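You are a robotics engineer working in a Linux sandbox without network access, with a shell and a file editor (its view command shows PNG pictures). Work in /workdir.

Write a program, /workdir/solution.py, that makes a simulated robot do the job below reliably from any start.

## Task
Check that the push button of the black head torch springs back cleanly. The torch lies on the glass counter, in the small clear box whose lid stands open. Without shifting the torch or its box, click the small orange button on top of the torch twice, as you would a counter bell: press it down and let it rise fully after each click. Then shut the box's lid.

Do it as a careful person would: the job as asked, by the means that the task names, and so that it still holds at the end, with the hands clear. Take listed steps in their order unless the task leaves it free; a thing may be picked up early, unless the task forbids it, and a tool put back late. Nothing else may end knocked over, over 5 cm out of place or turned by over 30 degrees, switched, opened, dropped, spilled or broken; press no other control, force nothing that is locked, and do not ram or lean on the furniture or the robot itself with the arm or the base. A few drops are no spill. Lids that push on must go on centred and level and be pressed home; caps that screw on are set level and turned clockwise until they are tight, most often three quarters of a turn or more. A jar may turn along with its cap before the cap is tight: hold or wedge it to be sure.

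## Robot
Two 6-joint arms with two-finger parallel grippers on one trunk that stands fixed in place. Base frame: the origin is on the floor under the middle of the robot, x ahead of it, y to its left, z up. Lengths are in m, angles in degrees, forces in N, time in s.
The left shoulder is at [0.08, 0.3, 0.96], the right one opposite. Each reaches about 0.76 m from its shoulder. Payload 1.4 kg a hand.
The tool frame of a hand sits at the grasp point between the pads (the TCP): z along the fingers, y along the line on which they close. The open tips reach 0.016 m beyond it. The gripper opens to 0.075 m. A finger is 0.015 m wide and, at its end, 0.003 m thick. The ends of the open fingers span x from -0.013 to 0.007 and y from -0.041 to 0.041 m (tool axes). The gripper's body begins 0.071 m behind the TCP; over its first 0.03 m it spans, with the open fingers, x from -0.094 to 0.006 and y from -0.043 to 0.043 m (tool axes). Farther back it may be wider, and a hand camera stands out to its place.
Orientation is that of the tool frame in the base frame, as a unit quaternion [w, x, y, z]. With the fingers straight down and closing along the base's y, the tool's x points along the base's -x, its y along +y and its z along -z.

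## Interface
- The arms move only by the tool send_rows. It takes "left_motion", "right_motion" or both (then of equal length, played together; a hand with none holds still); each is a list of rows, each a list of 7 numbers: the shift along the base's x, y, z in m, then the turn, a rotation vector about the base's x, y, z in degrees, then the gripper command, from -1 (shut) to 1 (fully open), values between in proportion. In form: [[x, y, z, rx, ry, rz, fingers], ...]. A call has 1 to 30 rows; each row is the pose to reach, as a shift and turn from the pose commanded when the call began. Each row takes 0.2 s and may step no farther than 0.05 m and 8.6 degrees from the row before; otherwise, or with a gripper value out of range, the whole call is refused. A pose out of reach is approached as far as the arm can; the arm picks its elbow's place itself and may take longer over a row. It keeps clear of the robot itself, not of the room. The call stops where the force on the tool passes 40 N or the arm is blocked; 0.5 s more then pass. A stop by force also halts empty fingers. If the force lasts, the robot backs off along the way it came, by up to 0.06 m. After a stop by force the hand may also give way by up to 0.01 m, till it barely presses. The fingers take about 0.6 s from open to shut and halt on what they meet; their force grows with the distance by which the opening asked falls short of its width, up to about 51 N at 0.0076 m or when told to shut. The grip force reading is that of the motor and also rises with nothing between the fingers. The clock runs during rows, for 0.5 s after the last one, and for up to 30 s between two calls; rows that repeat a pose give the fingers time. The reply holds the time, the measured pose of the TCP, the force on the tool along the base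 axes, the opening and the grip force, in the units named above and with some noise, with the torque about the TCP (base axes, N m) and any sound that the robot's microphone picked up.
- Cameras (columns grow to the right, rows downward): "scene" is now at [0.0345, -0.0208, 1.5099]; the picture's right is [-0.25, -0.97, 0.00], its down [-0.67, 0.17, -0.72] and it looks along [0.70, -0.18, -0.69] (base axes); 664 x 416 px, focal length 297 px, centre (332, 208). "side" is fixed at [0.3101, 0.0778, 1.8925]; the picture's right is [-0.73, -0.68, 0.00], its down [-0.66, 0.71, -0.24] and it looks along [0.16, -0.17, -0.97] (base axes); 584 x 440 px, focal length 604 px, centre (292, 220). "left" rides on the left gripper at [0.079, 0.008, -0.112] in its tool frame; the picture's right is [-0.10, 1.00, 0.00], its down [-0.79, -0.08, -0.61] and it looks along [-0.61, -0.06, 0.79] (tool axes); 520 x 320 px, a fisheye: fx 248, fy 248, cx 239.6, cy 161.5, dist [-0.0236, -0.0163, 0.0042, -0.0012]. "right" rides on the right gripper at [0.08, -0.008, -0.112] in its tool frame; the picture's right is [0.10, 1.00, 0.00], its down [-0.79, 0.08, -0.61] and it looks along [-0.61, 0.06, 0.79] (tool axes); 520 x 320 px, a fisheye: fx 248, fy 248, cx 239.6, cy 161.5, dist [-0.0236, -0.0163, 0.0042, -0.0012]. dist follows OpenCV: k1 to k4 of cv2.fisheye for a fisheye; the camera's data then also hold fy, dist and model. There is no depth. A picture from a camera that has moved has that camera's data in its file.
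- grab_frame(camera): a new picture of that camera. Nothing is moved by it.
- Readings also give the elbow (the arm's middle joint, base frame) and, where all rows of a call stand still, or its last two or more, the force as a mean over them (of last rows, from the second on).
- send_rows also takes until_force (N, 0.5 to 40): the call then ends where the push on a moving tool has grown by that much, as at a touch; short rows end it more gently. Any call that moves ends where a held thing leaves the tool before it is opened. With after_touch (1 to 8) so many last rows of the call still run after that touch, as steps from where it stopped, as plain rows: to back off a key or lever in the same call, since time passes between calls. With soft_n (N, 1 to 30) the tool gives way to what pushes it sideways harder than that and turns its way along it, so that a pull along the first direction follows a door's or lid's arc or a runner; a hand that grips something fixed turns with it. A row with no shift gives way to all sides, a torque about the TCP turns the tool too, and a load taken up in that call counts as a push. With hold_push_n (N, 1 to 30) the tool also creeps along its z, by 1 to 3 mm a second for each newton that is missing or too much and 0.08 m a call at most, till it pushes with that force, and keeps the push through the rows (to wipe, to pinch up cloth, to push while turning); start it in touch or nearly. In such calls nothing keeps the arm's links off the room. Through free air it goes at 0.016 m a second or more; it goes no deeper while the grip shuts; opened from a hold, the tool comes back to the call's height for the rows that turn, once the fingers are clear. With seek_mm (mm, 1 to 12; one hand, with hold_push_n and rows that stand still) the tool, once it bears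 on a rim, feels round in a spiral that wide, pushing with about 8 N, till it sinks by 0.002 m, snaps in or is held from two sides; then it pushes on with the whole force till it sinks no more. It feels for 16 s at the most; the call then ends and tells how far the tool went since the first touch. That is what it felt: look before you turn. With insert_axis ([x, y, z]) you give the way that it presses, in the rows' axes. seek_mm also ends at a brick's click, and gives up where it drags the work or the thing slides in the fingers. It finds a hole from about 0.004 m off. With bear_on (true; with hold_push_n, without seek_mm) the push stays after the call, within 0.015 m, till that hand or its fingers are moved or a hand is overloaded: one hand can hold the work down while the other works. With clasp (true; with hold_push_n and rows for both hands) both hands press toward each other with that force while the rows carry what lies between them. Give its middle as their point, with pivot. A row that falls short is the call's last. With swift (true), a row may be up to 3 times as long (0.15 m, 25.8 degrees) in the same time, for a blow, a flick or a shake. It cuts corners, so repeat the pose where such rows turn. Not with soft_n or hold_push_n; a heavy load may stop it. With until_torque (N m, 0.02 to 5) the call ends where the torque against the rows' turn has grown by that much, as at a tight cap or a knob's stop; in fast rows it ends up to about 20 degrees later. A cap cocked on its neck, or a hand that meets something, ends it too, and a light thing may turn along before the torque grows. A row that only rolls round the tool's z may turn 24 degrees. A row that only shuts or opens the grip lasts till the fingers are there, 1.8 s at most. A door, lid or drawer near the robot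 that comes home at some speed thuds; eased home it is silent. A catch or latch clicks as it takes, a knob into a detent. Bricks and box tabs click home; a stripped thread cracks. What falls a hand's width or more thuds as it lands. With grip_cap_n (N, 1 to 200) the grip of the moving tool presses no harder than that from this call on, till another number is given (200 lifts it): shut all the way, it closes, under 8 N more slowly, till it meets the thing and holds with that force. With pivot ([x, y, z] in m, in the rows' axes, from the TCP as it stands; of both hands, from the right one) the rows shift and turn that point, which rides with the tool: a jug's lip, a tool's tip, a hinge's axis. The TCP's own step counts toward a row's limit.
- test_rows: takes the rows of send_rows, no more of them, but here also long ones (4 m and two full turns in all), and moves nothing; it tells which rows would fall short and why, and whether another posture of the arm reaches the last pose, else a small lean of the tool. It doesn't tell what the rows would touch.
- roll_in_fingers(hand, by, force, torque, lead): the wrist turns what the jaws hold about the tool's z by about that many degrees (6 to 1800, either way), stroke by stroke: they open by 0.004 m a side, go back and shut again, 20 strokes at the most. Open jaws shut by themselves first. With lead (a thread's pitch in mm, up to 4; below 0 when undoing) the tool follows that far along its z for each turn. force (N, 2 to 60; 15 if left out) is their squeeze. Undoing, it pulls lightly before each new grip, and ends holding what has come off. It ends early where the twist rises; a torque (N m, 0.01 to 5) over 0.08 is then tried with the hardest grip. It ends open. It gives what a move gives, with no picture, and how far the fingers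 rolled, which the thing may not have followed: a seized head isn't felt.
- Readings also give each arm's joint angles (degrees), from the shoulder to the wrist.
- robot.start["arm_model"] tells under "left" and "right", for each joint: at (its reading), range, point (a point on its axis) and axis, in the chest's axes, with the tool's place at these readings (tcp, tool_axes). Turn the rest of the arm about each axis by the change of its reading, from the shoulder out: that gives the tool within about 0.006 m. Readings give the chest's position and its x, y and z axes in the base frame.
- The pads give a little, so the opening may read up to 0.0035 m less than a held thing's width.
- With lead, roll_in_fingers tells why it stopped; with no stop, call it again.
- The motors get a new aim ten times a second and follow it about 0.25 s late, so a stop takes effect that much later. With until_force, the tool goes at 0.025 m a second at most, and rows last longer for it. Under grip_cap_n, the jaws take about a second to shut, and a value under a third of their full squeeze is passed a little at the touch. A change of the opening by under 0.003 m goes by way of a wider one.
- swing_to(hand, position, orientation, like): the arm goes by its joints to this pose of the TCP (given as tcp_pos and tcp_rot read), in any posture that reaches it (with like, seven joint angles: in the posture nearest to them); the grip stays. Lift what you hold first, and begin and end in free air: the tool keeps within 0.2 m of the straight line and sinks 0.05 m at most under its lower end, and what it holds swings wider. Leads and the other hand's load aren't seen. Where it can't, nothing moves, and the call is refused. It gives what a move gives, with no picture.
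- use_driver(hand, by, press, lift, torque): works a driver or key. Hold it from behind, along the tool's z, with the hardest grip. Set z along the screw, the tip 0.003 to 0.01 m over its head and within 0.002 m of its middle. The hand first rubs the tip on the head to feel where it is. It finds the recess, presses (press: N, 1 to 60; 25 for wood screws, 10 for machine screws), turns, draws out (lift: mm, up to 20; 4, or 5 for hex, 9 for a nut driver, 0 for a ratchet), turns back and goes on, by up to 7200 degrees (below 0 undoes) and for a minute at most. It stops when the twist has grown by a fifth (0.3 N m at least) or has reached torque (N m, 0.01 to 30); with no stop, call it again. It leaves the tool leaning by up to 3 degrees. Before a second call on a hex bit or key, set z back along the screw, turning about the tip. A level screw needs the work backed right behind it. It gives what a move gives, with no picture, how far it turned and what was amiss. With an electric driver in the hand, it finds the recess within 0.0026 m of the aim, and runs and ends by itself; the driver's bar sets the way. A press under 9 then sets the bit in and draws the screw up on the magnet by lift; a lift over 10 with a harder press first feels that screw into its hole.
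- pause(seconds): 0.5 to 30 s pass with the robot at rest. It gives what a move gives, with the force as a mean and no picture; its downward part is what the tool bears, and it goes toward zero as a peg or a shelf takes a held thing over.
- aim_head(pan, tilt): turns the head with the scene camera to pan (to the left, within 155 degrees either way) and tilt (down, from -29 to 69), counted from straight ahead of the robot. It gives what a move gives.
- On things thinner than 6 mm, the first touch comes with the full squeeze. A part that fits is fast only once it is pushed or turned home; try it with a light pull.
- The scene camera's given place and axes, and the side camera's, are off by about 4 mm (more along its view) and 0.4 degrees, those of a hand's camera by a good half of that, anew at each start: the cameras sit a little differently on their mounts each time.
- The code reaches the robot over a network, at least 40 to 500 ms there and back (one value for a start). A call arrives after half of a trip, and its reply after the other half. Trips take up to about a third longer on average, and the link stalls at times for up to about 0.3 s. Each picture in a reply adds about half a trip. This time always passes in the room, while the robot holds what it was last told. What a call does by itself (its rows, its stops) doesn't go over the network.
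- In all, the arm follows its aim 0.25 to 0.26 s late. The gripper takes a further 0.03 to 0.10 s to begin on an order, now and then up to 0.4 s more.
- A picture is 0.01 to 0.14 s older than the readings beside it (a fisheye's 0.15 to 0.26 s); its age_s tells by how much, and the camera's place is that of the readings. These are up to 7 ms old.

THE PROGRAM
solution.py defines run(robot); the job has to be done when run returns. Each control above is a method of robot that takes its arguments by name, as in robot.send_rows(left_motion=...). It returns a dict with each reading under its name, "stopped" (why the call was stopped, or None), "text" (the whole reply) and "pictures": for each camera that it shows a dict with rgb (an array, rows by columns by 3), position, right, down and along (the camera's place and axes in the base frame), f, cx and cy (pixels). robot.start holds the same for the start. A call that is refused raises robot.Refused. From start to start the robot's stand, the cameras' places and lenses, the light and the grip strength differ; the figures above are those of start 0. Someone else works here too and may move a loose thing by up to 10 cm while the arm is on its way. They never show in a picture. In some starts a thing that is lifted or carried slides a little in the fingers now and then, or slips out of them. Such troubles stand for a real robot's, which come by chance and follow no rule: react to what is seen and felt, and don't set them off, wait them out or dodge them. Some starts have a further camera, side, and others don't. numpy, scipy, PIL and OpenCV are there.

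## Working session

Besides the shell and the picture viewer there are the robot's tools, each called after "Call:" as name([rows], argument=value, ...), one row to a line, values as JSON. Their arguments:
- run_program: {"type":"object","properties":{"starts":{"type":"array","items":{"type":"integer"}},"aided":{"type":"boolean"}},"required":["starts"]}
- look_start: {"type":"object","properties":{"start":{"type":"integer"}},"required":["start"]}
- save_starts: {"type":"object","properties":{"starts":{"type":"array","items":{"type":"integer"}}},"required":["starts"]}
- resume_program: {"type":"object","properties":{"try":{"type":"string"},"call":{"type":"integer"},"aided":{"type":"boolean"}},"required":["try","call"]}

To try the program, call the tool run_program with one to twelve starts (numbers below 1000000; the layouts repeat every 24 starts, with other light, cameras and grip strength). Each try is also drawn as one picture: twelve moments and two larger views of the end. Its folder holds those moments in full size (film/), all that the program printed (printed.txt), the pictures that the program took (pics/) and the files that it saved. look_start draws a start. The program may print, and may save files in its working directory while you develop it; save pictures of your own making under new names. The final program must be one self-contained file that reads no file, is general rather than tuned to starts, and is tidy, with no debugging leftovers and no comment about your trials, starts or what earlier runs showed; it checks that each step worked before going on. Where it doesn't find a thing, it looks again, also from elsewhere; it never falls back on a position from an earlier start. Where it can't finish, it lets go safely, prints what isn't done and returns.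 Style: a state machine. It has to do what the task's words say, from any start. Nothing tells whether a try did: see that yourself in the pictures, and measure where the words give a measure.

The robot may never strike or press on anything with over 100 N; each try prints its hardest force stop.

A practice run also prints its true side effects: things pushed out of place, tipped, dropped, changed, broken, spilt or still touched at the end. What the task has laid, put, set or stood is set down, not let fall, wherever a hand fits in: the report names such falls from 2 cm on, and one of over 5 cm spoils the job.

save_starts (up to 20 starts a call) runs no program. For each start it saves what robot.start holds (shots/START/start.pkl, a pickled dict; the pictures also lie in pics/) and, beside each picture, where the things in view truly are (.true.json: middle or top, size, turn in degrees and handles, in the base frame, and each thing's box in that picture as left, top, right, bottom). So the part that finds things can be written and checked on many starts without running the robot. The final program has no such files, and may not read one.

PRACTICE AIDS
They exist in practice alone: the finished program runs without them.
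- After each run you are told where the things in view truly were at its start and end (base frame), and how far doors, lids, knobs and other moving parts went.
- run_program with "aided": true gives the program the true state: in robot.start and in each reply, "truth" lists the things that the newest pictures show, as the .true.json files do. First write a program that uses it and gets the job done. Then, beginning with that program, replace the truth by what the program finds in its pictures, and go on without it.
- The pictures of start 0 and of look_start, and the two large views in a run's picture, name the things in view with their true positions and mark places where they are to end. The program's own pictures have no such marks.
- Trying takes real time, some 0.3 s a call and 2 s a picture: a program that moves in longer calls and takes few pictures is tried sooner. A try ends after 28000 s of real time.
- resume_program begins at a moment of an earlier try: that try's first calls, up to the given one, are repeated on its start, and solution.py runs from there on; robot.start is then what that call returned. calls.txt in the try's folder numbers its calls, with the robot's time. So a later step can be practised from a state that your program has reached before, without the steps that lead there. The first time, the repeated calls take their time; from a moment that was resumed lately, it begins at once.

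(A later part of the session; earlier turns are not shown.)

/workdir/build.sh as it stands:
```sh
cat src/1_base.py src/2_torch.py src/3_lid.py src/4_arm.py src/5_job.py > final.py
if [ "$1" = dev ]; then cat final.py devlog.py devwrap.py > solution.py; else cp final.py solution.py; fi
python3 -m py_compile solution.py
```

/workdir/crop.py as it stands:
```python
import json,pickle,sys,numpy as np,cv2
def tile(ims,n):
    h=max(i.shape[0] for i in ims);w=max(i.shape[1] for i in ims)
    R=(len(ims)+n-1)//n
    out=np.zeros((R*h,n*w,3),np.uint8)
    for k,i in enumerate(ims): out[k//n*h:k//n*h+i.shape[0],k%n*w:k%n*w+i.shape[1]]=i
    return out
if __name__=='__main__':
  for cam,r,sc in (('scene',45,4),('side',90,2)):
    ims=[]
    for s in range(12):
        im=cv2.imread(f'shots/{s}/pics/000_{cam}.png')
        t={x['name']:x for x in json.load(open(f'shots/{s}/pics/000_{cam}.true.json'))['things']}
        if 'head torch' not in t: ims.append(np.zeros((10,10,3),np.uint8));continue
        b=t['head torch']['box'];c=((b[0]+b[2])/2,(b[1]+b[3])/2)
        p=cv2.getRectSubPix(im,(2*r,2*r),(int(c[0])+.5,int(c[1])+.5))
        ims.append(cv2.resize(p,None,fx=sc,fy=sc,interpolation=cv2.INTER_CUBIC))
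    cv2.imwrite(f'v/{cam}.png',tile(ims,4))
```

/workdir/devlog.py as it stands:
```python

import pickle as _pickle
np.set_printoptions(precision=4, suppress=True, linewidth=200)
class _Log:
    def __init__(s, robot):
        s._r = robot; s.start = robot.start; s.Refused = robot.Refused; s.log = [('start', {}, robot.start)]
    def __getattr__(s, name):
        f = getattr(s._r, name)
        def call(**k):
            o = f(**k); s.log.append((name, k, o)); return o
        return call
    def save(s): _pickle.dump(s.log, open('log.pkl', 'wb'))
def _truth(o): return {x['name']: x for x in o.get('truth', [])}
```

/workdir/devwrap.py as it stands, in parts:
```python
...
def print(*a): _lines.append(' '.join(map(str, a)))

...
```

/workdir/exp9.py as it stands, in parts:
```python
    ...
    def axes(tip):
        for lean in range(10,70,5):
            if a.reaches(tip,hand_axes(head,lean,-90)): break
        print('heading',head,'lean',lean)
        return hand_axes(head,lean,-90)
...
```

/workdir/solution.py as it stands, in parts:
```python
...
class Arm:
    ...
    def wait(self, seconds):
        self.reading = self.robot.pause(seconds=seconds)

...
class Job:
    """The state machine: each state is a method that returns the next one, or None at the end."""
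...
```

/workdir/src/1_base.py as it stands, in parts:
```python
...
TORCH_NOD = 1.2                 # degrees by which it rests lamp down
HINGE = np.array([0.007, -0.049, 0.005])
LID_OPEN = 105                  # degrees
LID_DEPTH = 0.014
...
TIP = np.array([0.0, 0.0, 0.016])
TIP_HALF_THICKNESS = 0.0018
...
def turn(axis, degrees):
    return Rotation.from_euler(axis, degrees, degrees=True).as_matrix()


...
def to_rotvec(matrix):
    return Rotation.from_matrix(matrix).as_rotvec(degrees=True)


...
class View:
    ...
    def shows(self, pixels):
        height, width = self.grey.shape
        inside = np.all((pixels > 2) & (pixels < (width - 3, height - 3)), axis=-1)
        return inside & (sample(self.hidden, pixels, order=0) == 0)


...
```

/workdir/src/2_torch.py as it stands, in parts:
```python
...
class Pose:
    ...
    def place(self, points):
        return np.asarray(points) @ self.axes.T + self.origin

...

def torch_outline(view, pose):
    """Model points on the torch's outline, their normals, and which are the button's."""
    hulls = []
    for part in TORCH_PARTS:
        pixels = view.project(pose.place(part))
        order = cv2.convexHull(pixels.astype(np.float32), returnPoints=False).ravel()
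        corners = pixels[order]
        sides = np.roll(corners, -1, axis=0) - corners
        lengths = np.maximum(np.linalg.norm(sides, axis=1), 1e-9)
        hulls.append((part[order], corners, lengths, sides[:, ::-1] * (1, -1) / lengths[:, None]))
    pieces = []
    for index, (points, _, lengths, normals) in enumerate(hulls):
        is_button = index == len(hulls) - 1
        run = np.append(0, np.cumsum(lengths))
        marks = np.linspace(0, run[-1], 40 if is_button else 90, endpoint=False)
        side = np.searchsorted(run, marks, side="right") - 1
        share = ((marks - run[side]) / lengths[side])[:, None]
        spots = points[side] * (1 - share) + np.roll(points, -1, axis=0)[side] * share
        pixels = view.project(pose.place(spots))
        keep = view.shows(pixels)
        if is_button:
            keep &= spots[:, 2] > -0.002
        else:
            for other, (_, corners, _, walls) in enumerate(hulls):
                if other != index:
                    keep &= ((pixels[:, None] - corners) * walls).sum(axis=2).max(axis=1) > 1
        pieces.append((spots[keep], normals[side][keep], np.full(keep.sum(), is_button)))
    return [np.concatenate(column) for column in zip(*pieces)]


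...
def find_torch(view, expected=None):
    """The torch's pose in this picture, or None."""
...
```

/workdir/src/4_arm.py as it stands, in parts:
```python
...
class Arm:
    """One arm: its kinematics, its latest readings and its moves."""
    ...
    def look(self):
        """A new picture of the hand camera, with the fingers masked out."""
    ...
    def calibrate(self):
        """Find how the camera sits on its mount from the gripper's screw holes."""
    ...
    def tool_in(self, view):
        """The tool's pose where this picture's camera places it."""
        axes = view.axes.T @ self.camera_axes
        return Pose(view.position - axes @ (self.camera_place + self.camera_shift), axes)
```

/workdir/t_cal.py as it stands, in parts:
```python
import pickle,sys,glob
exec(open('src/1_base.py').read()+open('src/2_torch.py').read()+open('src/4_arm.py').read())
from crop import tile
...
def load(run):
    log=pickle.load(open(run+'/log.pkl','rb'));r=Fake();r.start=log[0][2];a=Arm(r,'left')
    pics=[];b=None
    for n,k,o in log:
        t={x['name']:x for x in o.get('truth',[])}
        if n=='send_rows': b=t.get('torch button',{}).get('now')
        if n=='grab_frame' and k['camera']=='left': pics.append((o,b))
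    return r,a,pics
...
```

```bash
cd /workdir; cp final.py v/final_026.py; cat runs/026_start4/log.txt | cut -c1-200; cat runs/026_start6/log.txt | cut -c1-200 | head -60
```

```text
SURVEY
APPROACH
      move 2 l t3.9 [304.4 300.  984.9] [-0.1 -0.4 -0.4  0.2 -0.1 -0. ]   [0.594, 0.02, 0.923] 105.0
      move 3 l t8.4 [ 593.1   22.  1069.9] [ 0.2  0.7 -0.4 -0.3 -0.2  0.4]   [0.594, 0.02, 0.923] 105.0
  sight left m0.99 edge [  2.9   1.7 127.9] torch [590.2  20.3 942. ] yaw-0.4 [-1.4 -4.1 -0.4] [0.594, 0.02, 0.923]
      move 5 l t10.7 [ 589.5   21.1 1008. ] [ 0.1  0.8 -0.4  0.2  0.1 -0.2]  -0.0 [0.594, 0.02, 0.923] 105.0
  sight left m0.99 edge [ 0.5  1.3 68.1] torch [589.   19.7 939.8] yaw-0.5 [-1.4 -4.1 -0.4] [0.594, 0.02, 0.923]
      move 7 l t12.6 [589.1  21.1 974.2] [ 0.2  0.9 -0.1 -0.   0.3 -0.1]  -0.0 [0.594, 0.02, 0.923] 105.0
  sight left m0.96 edge [-0.8  0.9 34.5] torch [589.9  20.2 939.7] yaw-0.5 [-1.4 -4.1 -0.4] [0.594, 0.02, 0.923]
LINE_UP
      move 9 l t14.3 [589.2  21.3 948.7] [ 0.1  0.6 -0.1 -0.   0.2 -0.1]  -0.0 [0.594, 0.02, 0.923] 105.0
  sight left m0.76 edge [-0.4  1.5  8.7] torch [589.6  19.8 940. ] yaw-0.3 [-1.4 -4.1 -0.4] [0.594, 0.02, 0.923]
      move 11 l t17.7 [590.5  20.6 948.2] [ 0.1  0.5 -0.3  0.3 -0.3 -0. ]  -0.0 [0.594, 0.02, 0.923] 105.0
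      move 12 l t18.6 [590.   19.6 948.5] [ 0.1  0.5 -0.4  0.5 -0.2 -0. ]  -0.0 [0.594, 0.02, 0.923] 105.0
  sight left m0.75 edge [ 0.6 -0.5  8.1] torch [589.3  20.1 940.3] yaw-0.4 [-1.4 -4.1 -0.4] [0.594, 0.02, 0.923]
PRESS
      move 14 l t23.4 [590.1  20.1 937.1] [ 0.   2.1  1.2  1.5  0.4 -0.2] click 0.0015 [0.595, 0.019, 0.923] 105.0
      move 15 l t24.8 [589.8  20.7 946.3] [ 0.1 -1.3 -1.   0.5  0.   0. ]  -0.0 [0.595, 0.019, 0.923] 105.0
RELEASE
  sight left m0.76 edge [-1.7  0.5  5.3] torch [591.6  20.2 941. ] yaw-0.3 [-1.4 -4.1 -0.4] [0.595, 0.019, 0.923]
  sight left m0.78 edge [-3.3 -1.5  9.4] torch [593.   21.5 939. ] yaw-0.9 [-1.4 -4.1 -0.4] [0.595, 0.019, 0.923]
LINE_UP
      move 19 l t40.5 [591.8  21.  953.5] [ 0.1 -0.5 -1.2  0.6  0.4 -0.1]  -0.0 [0.595, 0.019, 0.923] 105.0
      move 20 l t41.4 [593.5  21.1 957.1] [ 0.1 -0.5 -0.6  0.2  0.4  0. ]  -0.0 [0.595, 0.019, 0.923] 105.0
      move 21 l t42.4 [593.5  20.8 957.4] [ 0.1 -0.4 -0.8  0.7  0.4  0. ]  -0.0 [0.595, 0.019, 0.923] 105.0
      move 22 l t43.4 [592.5  20.8 957.3] [ 0.1 -0.5 -0.6  0.5  0.4  0. ]  -0.0 [0.595, 0.019, 0.923] 105.0
      move 23 l t44.3 [593.1  21.7 957.2] [ 0.1 -0.5 -0.6  0.4  0.7  0. ]  -0.0 [0.595, 0.019, 0.923] 105.0
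  sight left m0.99 edge [ 1.3  0.9 17.2] torch [591.8  20.8 940.1] yaw-0.4 [-1.4 -4.1 -0.4] [0.595, 0.019, 0.923]
      move 25 l t45.4 [592.8  21.2 957.3] [ 0.1 -0.5 -0.6  0.8  0.2  0. ]  -0.0 [0.595, 0.019, 0.923] 105.0
      move 26 l t46.4 [590.4  21.8 956.8] [ 0.1 -0.5 -0.3  0.1  0.1  0. ]  -0.0 [0.595, 0.019, 0.923] 105.0
      move 27 l t47.4 [591.4  20.7 957. ] [ 0.  -0.5 -0.5  0.3  0.1 -0.1]  -0.0 [0.595, 0.019, 0.923] 105.0
  sight left m0.94 edge [ 0.8  1.3 16.8] torch [590.6  19.4 940.2] yaw-0.4 [-1.4 -4.1 -0.4] [0.595, 0.019, 0.923]
      move 29 l t48.6 [591.2  20.7 957.4] [ 0.  -0.5 -0.5  0.2 -0.3  0. ]  -0.0 [0.595, 0.019, 0.923] 105.0
      move 30 l t49.5 [591.3  19.1 957.9] [ 0.1 -0.4 -0.7  0.6 -0.3  0. ]  -0.0 [0.595, 0.019, 0.923] 105.0
      move 31 l t50.5 [589.9  19.5 956.6] [ 0.  -0.2 -1.3  0.9 -0.3 -0.1]  -0.0 [0.595, 0.019, 0.923] 105.0
  sight left m0.86 edge [-1.6 -0.5 17.3] torch [591.6  20.  939.3] yaw-0.6 [-1.4 -4.1 -0.4] [0.595, 0.019, 0.923]
      move 33 l t52.0 [590.8  20.  958.9] [ 0.1 -0.3 -0.6  0.2  0.1  0. ]  -0.0 [0.595, 0.019, 0.923] 105.0
      move 34 l t53.0 [592.4  19.  961.1] [ 0.1 -0.2 -0.7  0.6  0.1  0. ]  -0.0 [0.595, 0.019, 0.923] 105.0
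      move 35 l t53.9 [591.8  19.4 964.5] [ 0.1 -0.2  0.3 -0.1  0.3  0. ]  -0.0 [0.595, 0.019, 0.923] 105.0
  sight left m0.94 edge [ 0.5 -0.7 24. ] torch [591.3  20.1 940.5] yaw-0.3 [-1.4 -4.1 -0.4] [0.595, 0.019, 0.923]
      move 37 l t55.6 [591.4  19.8 948.1] [ 0.   0.8 -0.6  0.5  0.1  0. ]  -0.0 [0.595, 0.019, 0.923] 105.0
  sight left m0.81 edge [-0.1 -0.3  8.5] torch [591.4  20.2 939.6] yaw-0.3 [-1.4 -4.1 -0.4] [0.595, 0.019, 0.923]
PRESS
      move 39 l t57.8 [592.6  18.7 936.8] [ 0.   2.2  0.8  2.3  0.7 -0.3] click 0.0015 [0.597, 0.018, 0.923] 105.0
      move 40 l t59.1 [591.4  19.5 953.4] [ 0.1 -1.2  0.5 -0.3  0.3  0. ]  -0.0 [0.597, 0.018, 0.923] 105.0
RELEASE
  sight left m0.88 edge [-1.1  1.   6.9] torch [592.5  18.5 946.4] yaw-0.2 [-1.4 -4.1 -0.4] [0.597, 0.018, 0.923]
  sight left m0.90 edge [-0.7  1.  12.1] torch [591.9  17.7 942. ] yaw-0.3 [-1.4 -4.1 -0.4] [0.597, 0.018, 0.923]
SURVEY
      move 44 l t69.9 [ 581.8   23.5 1068.8] [ 0.1 -1.  -0.2  0.1  0.3 -0.1]  -0.0 [0.597, 0.018, 0.923] 105.0
      move 45 l t73.6 [308.2 298.  987.2] [-0.3 -0.7  0.5  0.2  0.3 -0.4]  -0.0 [0.597, 0.018, 0.923] 105.0
REACH_LID
      move 47 r t77.5 [ 301.8 -300.7  985.3] [-0.1 -0.4 -0.5  0.2 -0.  -0.1]  -0.0 [0.597, 0.018, 0.923] 105.0
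      move 48 r t82.4 [ 593.    15.3 1087.6] [ 0.   1.4 -2.3  0.8  0.3  0.2]  -0.0 [0.597, 0.018, 0.923] 105.0
  sight right m0.72 edge [ -9.8  -4.7 158.3] torch [603.   19.8 929.2] yaw-1.0 [ 3.2  2.1 -0.4] [0.597, 0.018, 0.923]
      move 50 r t87.3 [ 609.7 -120.3 1056. ] [-0.2 -0.9  0.1 -0.1 -0.7 -0.4]  -0.0 [0.597, 0.018, 0.923] 105.0
PUSH_LID
      move 52 r t89.7 [607.5 -91.  992.1] [ 0.3 -0.   0.3 -0.4  0.6  0.3]  -0.0 [0.597, 0.018, 0.923] 105.0
      move 53 r t93.9 [609.5  34.3 974.4] [ 0.1  0.8 -0.1 -0.1  0.5  0.2]  -0.0 [0.597, 0.018, 0.923] 24.9
      move 54 r t95.2 [608.9  38.9 968.3] [ 0.2  0.9 -0.2 -0.3  0.5  0.3]  -0.0 [0.597, 0.018, 0.923] 19.3
      move 55 r t96.4 [609.8  39.7 967. ] [ 0.2  0.9  0.2 -0.3  0.5  0.3]  -0.0 [0.597, 0.018, 0.923] 18.4
      move 56 r t97.5 [610.   40.1 961.2] [ 0.2  0.8  0.3 -0.3  0.5  0.3]  -0.0 [0.597, 0.018, 0.923] 14.2
      move 57 r t98.7 [610.3  40.  956. ] [ 0.2  0.8  0.4 -0.4  0.5  0.3]  -0.0 [0.597, 0.018, 0.923] 10.2
      move 58 r t99.8 [610.5  40.1 950.9] [ 0.2  0.7  0.4 -0.4  0.5  0.2]  -0.0 [0.597, 0.018, 0.923] 6.3
      move 59 r t101.0 [610.6  40.3 946.3] [ 0.2  0.7  0.5 -0.5  0.5  0.2] click -0.0 [0.597, 0.018, 0.923] -0.0
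      move 60 r t103.2 [ 601.    35.2 1068.5] [ 0.2 -0.8 -0.4 -0.   0.4 -0. ]  -0.0 [0.597, 0.018, 0.923] -0.0
      move 61 r t106.7 [ 306.  -298.3  988. ] [-0.4 -0.5  0.3  0.3  0.3 -0.5]  -0.0 [0.597, 0.018, 0.923] -0.0
CHECK_LID
  lid angle 0
Done: the button was clicked twice and the lid is shut.
SURVEY
APPROACH
      move 2 l t4.7 [301.2 298.1 989.8] [ 0.  -0.3 -0.4  0.   0.   0.3]   [0.594, 0.02, 0.923] 105.0
      move 3 l t9.4 [ 601.7   25.6 1068.9] [ 0.3  0.3  0.3 -0.4 -0.1  0.5]   [0.594, 0.02, 0.923] 105.0
  sight left m0.97 edge [  5.2   4.8 136.7] torch [596.6  20.6 932.2] yaw1.8 [-2.9 -0.5  1.5] [0.594, 0.02, 0.923]
      move 5 l t12.2 [596.   22.1 997.6] [ 0.2  1.2 -1.3  0.8  0.3  0.3]  -0.0 [0.594, 0.02, 0.923] 105.0
  sight left m0.97 edge [ 0.1  2.1 65.4] torch [596.   19.9 932.2] yaw1.6 [-2.9 -0.5  1.5] [0.594, 0.02, 0.923]
      move 7 l t14.6 [596.9  20.7 963.7] [ 0.1  0.2  0.6 -0.4  0.2  0.2]  -0.0 [0.594, 0.02, 0.923] 105.0
  sight left m0.84 edge [ 1.1 -0.8 32.8] torch [595.8  21.5 930.9] yaw1.3 [-2.9 -0.5  1.5] [0.594, 0.02, 0.923]
LINE_UP
      move 9 l t17.1 [596.6  20.9 940. ] [ 0.2  1.2 -0.8  0.8  0.2  0.2]  -0.0 [0.594, 0.02, 0.923] 105.0
  sight left m0.75 edge [2.6 0.1 6.8] torch [594.   20.7 933.2] yaw1.6 [-2.9 -0.5  1.5] [0.594, 0.02, 0.923]
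      move 11 l t21.1 [594.6  21.2 934.5] [ 0.1  0.2  0.3 -0.1 -0.1  0.2]  -0.0 [0.594, 0.02, 0.923] 105.0
      move 12 l t22.2 [594.2  20.5 934.1] [ 0.1  0.2  0.3 -0.1 -0.3  0.1]  -0.0 [0.594, 0.02, 0.923] 105.0
  sight left m0.92 edge [ 1.4  0.7 -0.1] torch [592.8  19.7 934.1] yaw1.6 [-2.9 -0.5  1.5] [0.594, 0.02, 0.923]
      move 14 l t24.6 [593.8  20.7 936.8] [ 0.1 -1.4  0.1 -0.1 -0.3 -0. ]  -0.0 [0.594, 0.02, 0.923] 105.0
  sight left m0.74 edge [0.3 0.6 2.3] torch [593.6  20.1 934.5] yaw1.5 [-2.9 -0.5  1.5] [0.594, 0.02, 0.923]
      move 16 l t30.2 [594.1  21.1 939.4] [ 0.1 -1.6  0.6 -0.5 -0.3 -0. ]  -0.0 [0.594, 0.02, 0.923] 105.0
  sight left m0.74 edge [0.  0.2 6.2] torch [594.1  20.9 933.2] yaw1.5 [-2.9 -0.5  1.5] [0.594, 0.02, 0.923]
PRESS
      move 18 l t35.9 [594.7  21.1 930.1] [ 0.   2.   1.3  1.6  0.5 -0.2] click 0.0015 [0.595, 0.019, 0.923] 105.0
      move 19 l t37.5 [593.9  21.  942.8] [ 0.  -1.4  0.   0.   0.1  0. ]  -0.0 [0.595, 0.019, 0.923] 105.0
RELEASE
  sight left m0.76 edge [-1.7  0.8  8.7] torch [595.6  20.2 934.1] yaw1.5 [-2.9 -0.5  1.5] [0.595, 0.019, 0.923]
  sight left m0.76 edge [-1.7  0.6 10.5] torch [595.8  20.4 934.2] yaw1.5 [-2.9 -0.5  1.5] [0.595, 0.019, 0.923]
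LINE_UP
      move 23 l t54.5 [595.2  20.3 952. ] [ 0.  -0.6  0.  -0.2  0.1  0. ]  -0.0 [0.595, 0.019, 0.923] 105.0
  sight left m0.79 edge [-2.6 -0.9 20.5] torch [597.8  21.3 931.5] yaw1.3 [-2.9 -0.5  1.5] [0.595, 0.019, 0.923]
      move 25 l t59.6 [596.1  20.3 943. ] [ 0.   0.7 -0.2  0.2  0.   0. ]  -0.0 [0.595, 0.019, 0.923] 105.0
  sight left m0.76 edge [ 0.  -0.   9.9] torch [596.1  20.3 933.1] yaw1.5 [-2.9 -0.5  1.5] [0.595, 0.019, 0.923]
PRESS
      move 27 l t64.4 [596.4  19.2 930. ] [-0.1  2.2  0.9  2.1  0.6 -0.2] click 0.0015 [0.596, 0.019, 0.923] 105.0
      move 28 l t66.0 [594.8  21.  946.6] [ 0.  -0.3 -1.2  0.6 -0.1  0. ]  -0.0 [0.596, 0.019, 0.923] 105.0
RELEASE
  sight left m0.78 edge [-2.   1.3 12.9] torch [596.8  19.7 933.7] yaw1.5 [-2.9 -0.5  1.5] [0.596, 0.019, 0.923]
  sight left m0.79 edge [-3.6  0.4 15.6] torch [598.5  20.7 931.7] yaw1.4 [-2.9 -0.5  1.5] [0.596, 0.019, 0.923]
SURVEY
      move 32 l t84.1 [ 583.9   26.1 1080. ] [ 0.1  0.  -1.6  0.8 -0.1 -0.1]  -0.0 [0.596, 0.019, 0.923] 105.0
      move 33 l t88.3 [305.7 295.7 992.8] [-0.3 -0.3  0.4  0.2  0.1 -0.4]  -0.0 [0.596, 0.019, 0.923] 105.0
REACH_LID
      move 35 r t93.2 [ 305.1 -297.6  985. ] [-0.2 -0.2 -0.7  0.4 -0.  -0.1]  -0.0 [0.596, 0.019, 0.923] 105.0
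      move 36 r t98.6 [ 599.    18.4 1090.5] [ 0.1  0.8 -0.5 -0.5  0.3  0.3]  -0.0 [0.596, 0.019, 0.923] 105.0
  sight right m0.99 edge [  4.   -2.8 149.1] torch [595.   21.1 941.4] yaw0.1 [ 0.3  0.8 -0.7] [0.596, 0.019, 0.923]
      move 38 r t102.1 [ 605.7 -117.7 1070.4] [-0.3 -1.5  1.7 -1.  -0.6 -0.2]  -0.0 [0.596, 0.019, 0.923] 105.0
PUSH_LID
      move 40 r t104.8 [ 601.2  -89.3 1004.4] [ 0.1  0.2 -0.1 -0.1  0.5  0.3]  -0.0 [0.596, 0.019, 0.923] 105.0
      move 41 r t109.3 [602.4  34.7 987.5] [ 0.3  0.8  0.5 -0.5  0.5  0.4]  -0.0 [0.596, 0.019, 0.923] 27.1
      move 42 r t110.9 [602.   39.6 981.6] [ 0.3  0.9  0.2 -0.4  0.6  0.4]  -0.0 [0.596, 0.019, 0.923] 21.6
      move 43 r t112.3 [602.8  40.  977. ] [ 0.3  0.6  0.6 -0.5  0.6  0.4]  -0.0 [0.596, 0.019, 0.923] 18.1
      move 44 r t113.7 [602.   40.4 970.4] [ 0.2  0.6  0.4 -0.4  0.6  0.4]  -0.0 [0.596, 0.019, 0.923] 13.3
      move 45 r t115.1 [602.3  40.6 967. ] [ 0.2  0.8  0.3 -0.4  0.6  0.4]  -0.0 [0.596, 0.019, 0.923] 10.7
      move 46 r t116.5 [601.9  40.8 961.8] [ 0.2  0.8  0.3 -0.4  0.6  0.4]  -0.0 [0.596, 0.019, 0.923] 6.7
      move 47 r t117.9 [601.9  41.2 956.8] [ 0.2  0.8  0.2 -0.4  0.5  0.3] click -0.0 [0.596, 0.019, 0.923] -0.0
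      move 48 r t120.3 [ 593.2   35.9 1072.2] [ 0.2 -0.8 -0.3  0.1  0.2  0. ]  -0.0 [0.596, 0.019, 0.923] -0.0
      move 49 r t124.1 [ 308.4 -295.1  988.1] [-0.4 -0.7  0.6 -0.   0.4 -0.6]  -0.0 [0.596, 0.019, 0.923] -0.0
CHECK_LID
  lid angle 0
Done: the button was clicked twice and the lid is shut.
```

View /workdir/runs/026_start4/film.png

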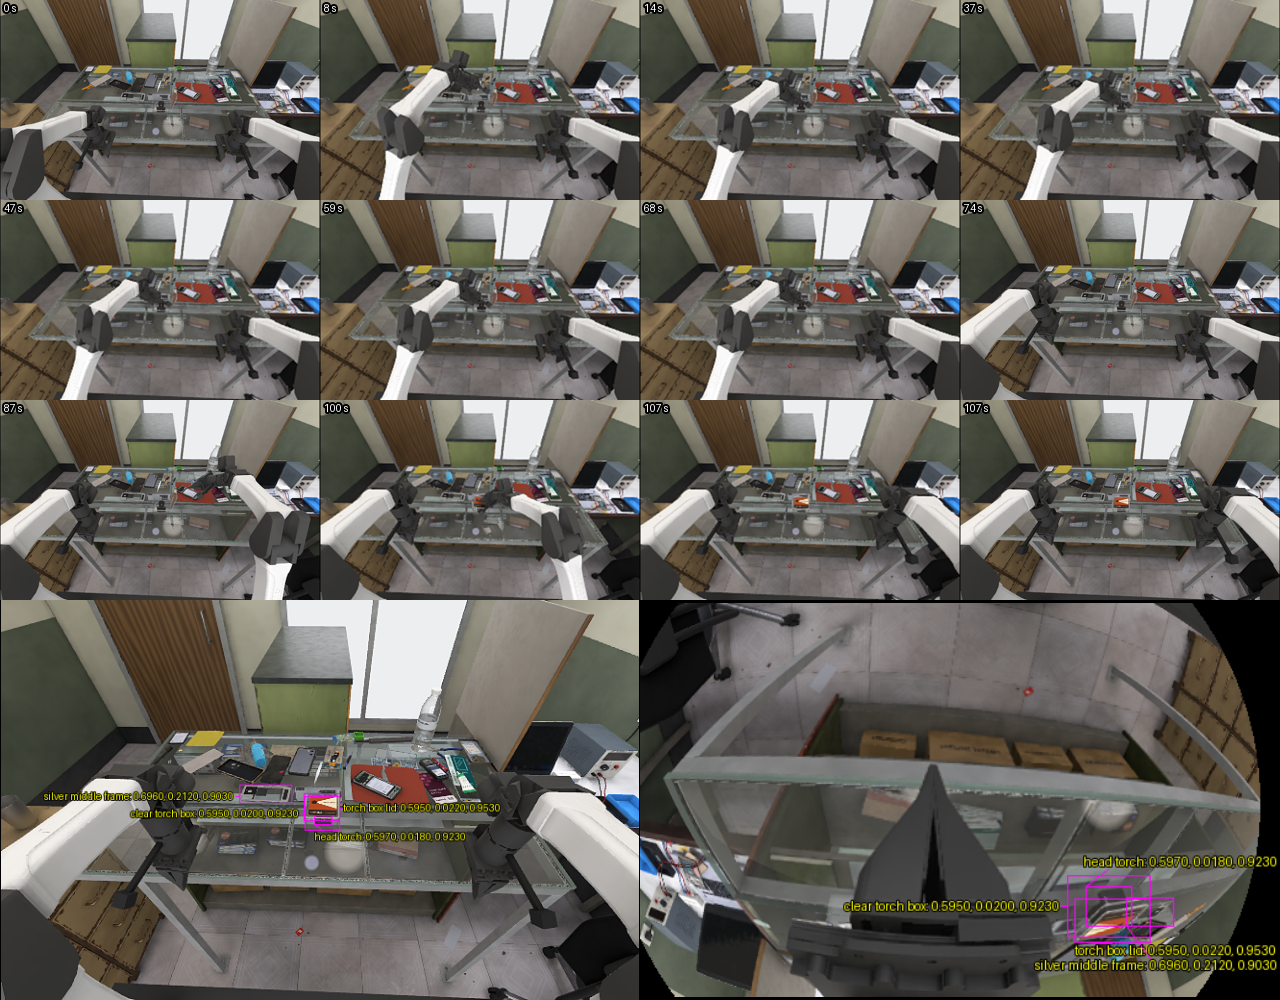

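```bash
cd /workdir; sed -i 's/        for q in f(a.camera_view(a.finger_outline()\[0\])).*/        for q in f(a.camera_view(np.array([TIP]),a.camera_shift)): cv2.circle(im,tuple(map(int,q)),2,(255,255,0),-1)/' ov.py; python3 ov.py runs/026_start6 v/o1.png 1 2 3 4 5 7 8 9 10
```

```text
(no output)
```

View /workdir/v/o1.png

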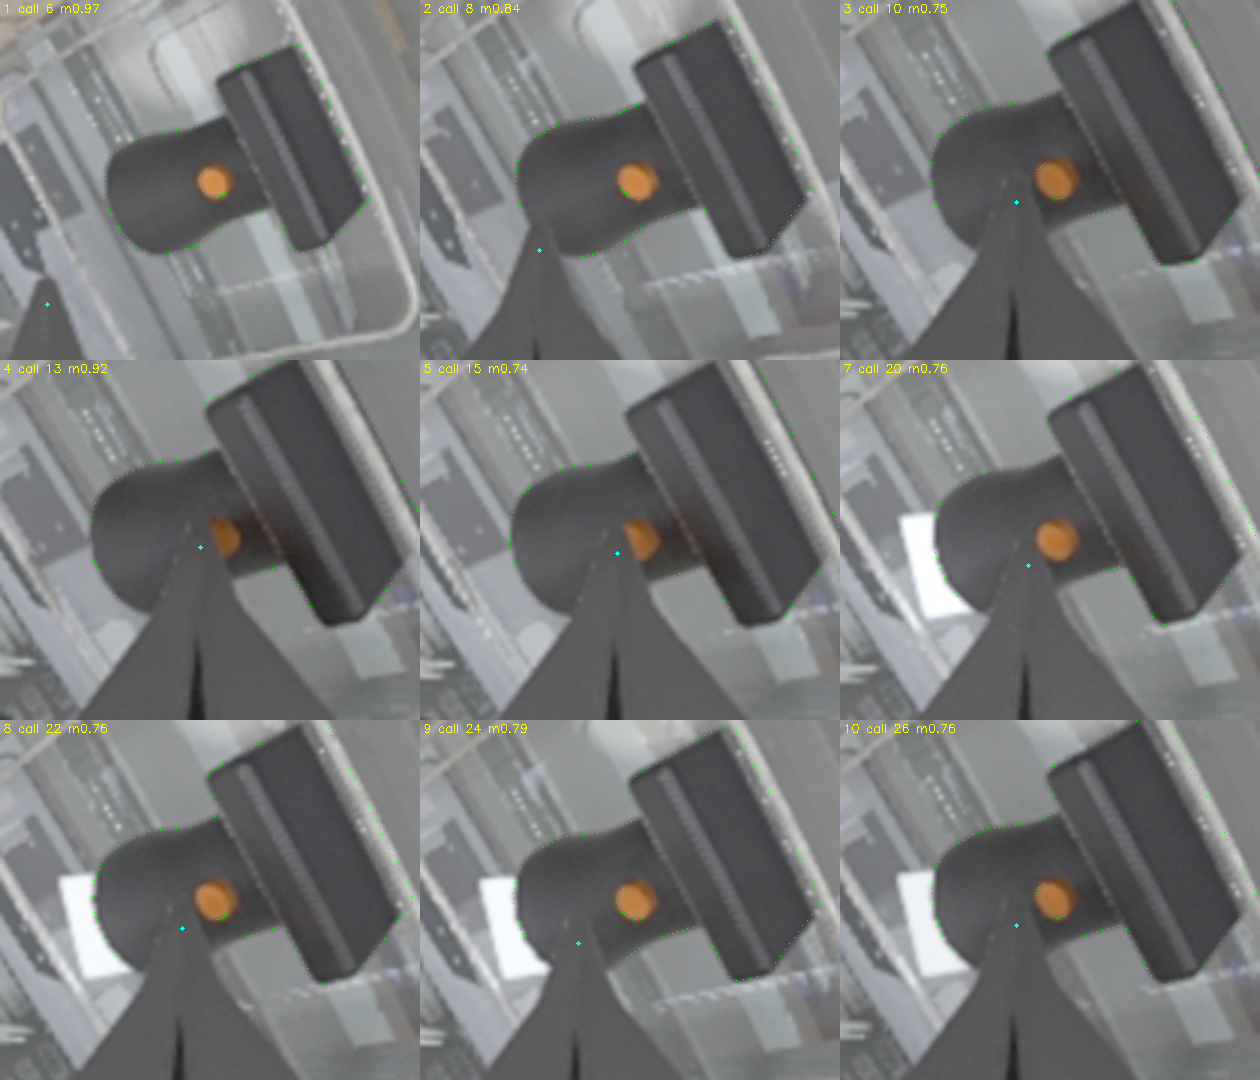

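```bash
cd /workdir; python3 - <<'E'
s=open('src/1_base.py').read()
s=s.replace('''HINGE = np.array([0.007, -0.049, 0.005])
''','''RIM_CENTRE = np.array([0.007, 0.0, 0.005])
RIM_HALF_SIZE = np.array([0.049, 0.048])
HINGE = np.array([0.007, -0.049, 0.005])
''')
open('src/1_base.py','w').write(s)
s=open('src/2_torch.py').read()
s=s.replace('''def torch_outline(view, pose):''','''def behind_rim(view, pose, points):
    """Which of these torch-frame points the box's rim may cover in this picture."""
    rays = (view.position - pose.origin) @ pose.axes - points
    crossings = points + rays * (RIM_CENTRE[2] - points[:, 2:]) / rays[:, 2:]
    return np.abs((np.abs(crossings - RIM_CENTRE)[:, :2] - RIM_HALF_SIZE).max(axis=1)) < 0.005


def torch_outline(view, pose):''')
s=s.replace("keep = view.shows(pixels)\n","keep = view.shows(pixels) & ~behind_rim(view, pose, spots)\n")
open('src/2_torch.py','w').write(s)
E
cat > t_seq.py <<'E'
import pickle,sys,glob,time
exec(open('src/1_base.py').read()+open('src/2_torch.py').read()+open('src/4_arm.py').read())
np.set_printoptions(precision=1,suppress=True,linewidth=200)
class Fake:
    def grab_frame(s,camera): return s.o
for run in sys.argv[1:]:
    log=pickle.load(open(run+'/log.pkl','rb'));r=Fake();r.start=log[0][2];A={s:Arm(r,s) for s in('left','right')};p=None
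    print(run)
    for i,(n,k,o) in enumerate(log):
        if n=='grab_frame' and k['camera'] in A:
            a=A[k['camera']]
            r.o=o;v=a.look()
            if not a.calibrated:a.calibrate()
            t0=time.time();p=find_torch(v,p if k['camera']=='left' else None)
            if p is None: print(i,None);continue
            tool=a.tool_in(v);lower = -np.sign(tool.axes[2, 1]) * np.array([0, TIP_HALF_THICKNESS, 0])
            edge=(tool.place(TIP+lower)-p.origin)@p.axes
            tip=tool.place(TIP+a.camera_shift)
            print(i,k['camera'][0],'m%.2f'%p.match,edge*1e3,(tip-turn('z',p.yaw)@edge)*1e3,to_rotvec(p.axes),'%.1fs'%(time.time()-t0))
        elif n=='grab_frame': p=None
E
python3 t_seq.py runs/026_start6 runs/026_start4 runs/026_start1 runs/026_start0
```

```text
runs/026_start6
4 l m1.00 [  5.9   4.6 138.1] [596.5  21.4 931.8] [0.7 3.1 1.7] 0.4s
6 l m1.00 [ 0.1  2.2 65.2] [596.4  20.  933.4] [2.  3.5 1.6] 0.1s
8 l m0.97 [ 2.4  0.1 30.3] [595.2  20.6 934. ] [1.7 3.1 1.4] 0.0s
10 l m1.00 [2.6 0.1 6.8] [594.5  20.9 933.9] [2.  3.1 1.5] 0.0s
13 l m0.97 [0.6 0.4 0.6] [594.   20.4 934.3] [2.  2.9 1.4] 0.0s
15 l m1.00 [-0.1  0.5  2.6] [594.3  20.4 934.8] [1.9 2.9 1.4] 0.0s
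17 l m0.99 [0.  0.2 6.2] [594.8  20.3 934.9] [1.8 3.  1.4] 0.0s
20 l m1.00 [-1.7  0.9  8.7] [596.2  20.3 934.6] [2.1 2.9 1.4] 0.0s
22 l m1.00 [-1.7  0.6 10.5] [596.   20.6 934.8] [1.9 2.9 1.4] 0.0s
24 l m0.98 [-0.7  0.1 18. ] [596.4  20.4 934.6] [1.8 3.  1.4] 0.0s
26 l m1.00 [0.1 0.1 9.8] [596.3  20.4 934.1] [1.9 3.1 1.4] 0.0s
29 l m1.00 [-1.5  1.5 12.4] [596.7  19.8 934.4] [2.  3.  1.5] 0.0s
31 l m0.99 [-1.7  1.3 13.4] [597.   19.9 934.2] [1.9 2.9 1.5] 0.0s
37 r m1.00 [  4.2  -3.1 149.8] [594.8  22.6 940.3] [-0.8  0.5  0. ] 0.4s
runs/026_start4
4 l m1.00 [  3.7   2.  129.2] [589.6  20.2 940.8] [-1.1  1.8 -0.5] 0.4s
6 l m1.00 [ 0.5  1.5 68.2] [589.2  19.7 940.2] [-0.7  2.  -0.5] 0.1s
8 l m0.97 [-0.5  1.3 33.9] [589.8  20.  940.4] [-1.   2.2 -0.4] 0.0s
10 l m0.99 [-0.2  1.6  8.4] [589.6  19.7 940.8] [-1.1  2.2 -0.2] 0.0s
13 l m1.00 [ 0.9 -0.4  7.8] [589.6  19.8 941. ] [-1.1  2.1 -0.3] 0.0s
16 l m0.98 [-1.2  0.8  4.7] [591.1  19.6 941.9] [-1.   2.  -0.2] 0.0s
18 l m0.93 [-0.9  0.5  6.8] [590.8  19.6 942. ] [-1.   2.  -0.1] 0.0s
24 l m0.99 [ 1.9  1.3 16.4] [591.4  20.5 941.2] [-1.   1.8 -0.3] 0.1s
28 l m0.98 [ 1.3  1.7 16.3] [590.7  19.5 941.2] [-0.9  1.8 -0.4] 0.1s
32 l m0.99 [-0.4  0.2 15.8] [590.8  19.3 941.2] [-1.   2.  -0.3] 0.0s
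36 l m0.98 [ 0.7 -0.4 23.9] [591.6  20.6 941. ] [-0.8  1.9 -0.4] 0.1s
38 l m1.00 [0.8 0.1 7.5] [590.8  19.6 940.8] [-0.9  2.  -0.2] 0.0s
41 l m0.98 [-1.3  1.   7.1] [593.   18.1 947. ] [-1.2  1.6 -0.3] 0.0s
43 l m1.00 [-1.3  0.8 12.7] [592.8  18.  941.7] [-1.1  2.  -0.3] 0.0s
49 r m0.96 [ -9.9  -4.6 158.3] [603.9  20.3 930. ] [-1.6  4.3 -1. ] 0.4s
runs/026_start1
4 l m1.00 [  4.4  21.4 114.7] [585.4  11.4 954.7] [-0.7 -3.9 -1.5] 0.4s
6 l m1.00 [ 0.2  2.3 68.2] [586.8  10.  953.8] [-0.8 -3.6 -1.6] 0.0s
8 l m0.97 [-0.2  1.8 32.7] [587.2   8.9 952.8] [-0.6 -3.2 -1.8] 0.1s
10 l m0.99 [-0.7  0.9  7.3] [587.3   8.8 952.3] [-0.9 -3.3 -1.9] 0.1s
12 l m1.00 [1.7 0.8 8. ] [587.7   9.  952.3] [-0.8 -3.3 -1.9] 0.1s
16 l m1.00 [ 0.7 -0.8  5.2] [588.    9.8 952.1] [-0.9 -3.4 -1.7] 0.1s
19 l m1.00 [2.2 1.1 7.7] [587.6   9.4 951.9] [-0.7 -3.3 -1.8] 0.1s
22 l m1.00 [ 0.3 -0.2  6.9] [587.9  10.4 951.9] [-0.9 -3.2 -1.8] 0.1s
25 l m1.00 [-2.6  1.7  6.6] [588.7   8.  953.6] [-0.8 -3.6 -2. ] 0.1s
27 l m0.94 [-2.6  1.4  8.2] [588.8   8.1 953.4] [-0.9 -3.5 -2. ] 0.1s
33 l m1.00 [-0.4  0.1 17.5] [588.5   8.1 953.5] [-0.8 -3.5 -2. ] 0.1s
36 l m1.00 [-1.8  0.9 13.8] [589.3   7.1 953.6] [-0.7 -3.5 -1.9] 0.1s
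38 l m1.00 [-1.9  0.7 14.7] [589.4   7.1 953.6] [-0.7 -3.5 -1.8] 0.1s
44 r m1.00 [  5.   2. 139.] [588.6  24.2 952.3] [ 0.1 -3.4  1.3] 0.6s
runs/026_start0
4 l m1.00 [ 14.5   3.3 133.4] [540.4 -24.5 933.8] [-0.7  4.1 -1.4] 0.6s
6 l m1.00 [ 2.3  4.6 63.7] [540.9 -25.5 935.2] [-0.3  5.1 -1. ] 0.1s
8 l m0.91 [-0.2  1.2 29.9] [540.1 -25.3 937. ] [-0.6  4.5 -0.9] 0.1s
10 l m1.00 [ 0.3  0.6 12.7] [540.3 -25.1 937.5] [-0.7  4.5 -0.9] 0.1s
13 l m1.00 [ 1.2 -0.1  5.9] [542.  -26.  938.6] [-0.6  4.4 -0.7] 0.1s
15 l m0.99 [ 1.5 -0.3  7.8] [541.7 -25.6 938.6] [-0.5  4.4 -0.7] 0.1s
22 l m1.00 [ 2.2  0.8 17.9] [541.7 -25.1 937.4] [-0.8  4.6 -0.9] 0.1s
24 l m0.99 [ 2.2  1.  12.7] [541.8 -25.1 937.2] [-0.8  4.4 -0.8] 0.1s
26 l m1.00 [ 2.2  0.9 12.5] [541.4 -25.7 937.2] [-0.7  4.5 -0.9] 0.1s
29 l m0.96 [ 0.4  0.  11.7] [541.6 -25.7 937.7] [-0.7  4.4 -0.8] 0.1s
32 l m1.00 [1.3 0.4 8.1] [541.7 -25.3 937.5] [-0.5  4.4 -0.8] 0.1s
35 l m1.00 [ 0.3  2.1 12.2] [541.7 -25.8 937.7] [-0.7  4.5 -0.8] 0.1s
37 l m1.00 [ 0.2  2.  12.8] [541.7 -25.8 937.6] [-0.6  4.4 -0.9] 0.1s
43 r m1.00 [ 17.3   2.8 141.9] [537.  -29.1 945.4] [ 1.  -0.5  1.4] 0.5s
```

```bash
cd /workdir; cat > exp12.py <<'E'

_f3=Arm.follow
def _follow3(self,path,pace=0.025,rest=2):
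    _f3(self,path,pace,rest)
    if self.side=='left' and self.tip[2]<.975 and self.tip[0]>.4 and not (pace==.008 and rest==1):
        for k in range(4):
            t=self.tip; self.wait(.5)
            print('            wait',((self.tip-t)*1e3).round(1),(self.aim-self.joints).round(1))
Arm.follow=_follow3
Job.reach_lid=lambda self:None
E
sh build.sh dev; cat exp12.py >> solution.py
```

```text
(no output)
```

Call:
run_program(starts=[4,6], aided=true)

```text
start 4: the program ran to its end; ended at 98 s after 77 calls; force stops 0; side effects: none; picture: runs/027_start4/film.png
truly, at the start (base frame, m): torch box lid middle [0.595, -0.049, 0.993], turned to 105.0 degrees (shut 0.0, open 105.0); silver middle frame middle [0.696, 0.212, 0.903], turned -2.0 degrees; head torch middle [0.594, 0.02, 0.923], turned -90.0 degrees; clear torch box middle [0.595, 0.02, 0.923], turned -90.0 degrees
truly, at the end (base frame, m): torch button middle [0.59, 0.018, 0.939], slid to -0.0 (shut 0.0, open 0.002); torch box lid middle [0.595, -0.049, 0.993], turned to 105.0 degrees (shut 0.0, open 105.0); head torch middle [0.596, 0.018, 0.923], turned -90.0 degrees; clear torch box middle [0.595, 0.02, 0.923], turned -90.0 degrees; silver middle frame middle [0.696, 0.212, 0.903], turned -2.0 degrees
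truly, parts that move: torch box lid turns from 0 (shut) to 105 (open) degrees: 105 at the start, 105 to 105 on the way, 105 at the end; tweezers leg turns from 0 (shut) to 3 (open) degrees: 3 at the start, 3 to 3 on the way, 3 at the end; swivel cap turns from 0 (shut) to 360 (open) degrees: 0 at the start, 0 to 0 on the way, 0 at the end; torch button slides from 0 (shut) to 2 (open) mm: -0 at the start, -0 to 1.5 on the way, -0 at the end
Not done: the lid is not shut.

start 6: the program ran to its end; ended at 86 s after 50 calls; force stops 0; side effects: none; picture: runs/027_start6/film.png
truly, at the start (base frame, m): torch box lid middle [0.595, -0.049, 0.993], turned to 105.0 degrees (shut 0.0, open 105.0); head torch middle [0.594, 0.02, 0.923], turned -90.0 degrees; clear torch box middle [0.595, 0.02, 0.923], turned -90.0 degrees; silver middle frame middle [0.696, 0.212, 0.903], turned -2.0 degrees; plum 6.5 inch screen guard middle [0.75, -0.364, 0.9], turned -77.0 degrees
truly, at the end (base frame, m): torch button middle [0.591, 0.017, 0.939], slid to -0.0 (shut 0.0, open 0.002); torch box lid middle [0.595, -0.049, 0.993], turned to 105.0 degrees (shut 0.0, open 105.0); head torch middle [0.597, 0.017, 0.923], turned -90.0 degrees; clear torch box middle [0.595, 0.02, 0.923], turned -90.0 degrees; silver middle frame middle [0.696, 0.212, 0.903], turned -2.0 degrees; plum 6.5 inch screen guard middle [0.75, -0.364, 0.9], turned -77.0 degrees
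truly, parts that move: torch box lid turns from 0 (shut) to 105 (open) degrees: 105 at the start, 105 to 105 on the way, 105 at the end; tweezers leg turns from 0 (shut) to 3 (open) degrees: 3 at the start, 3 to 3 on the way, 3 at the end; swivel cap turns from 0 (shut) to 360 (open) degrees: 0 at the start, 0 to 0 on the way, 0 at the end; torch button slides from 0 (shut) to 2 (open) mm: -0 at the start, -0 to 1.5 on the way, -0 at the end
Not done: the lid is not shut.
```

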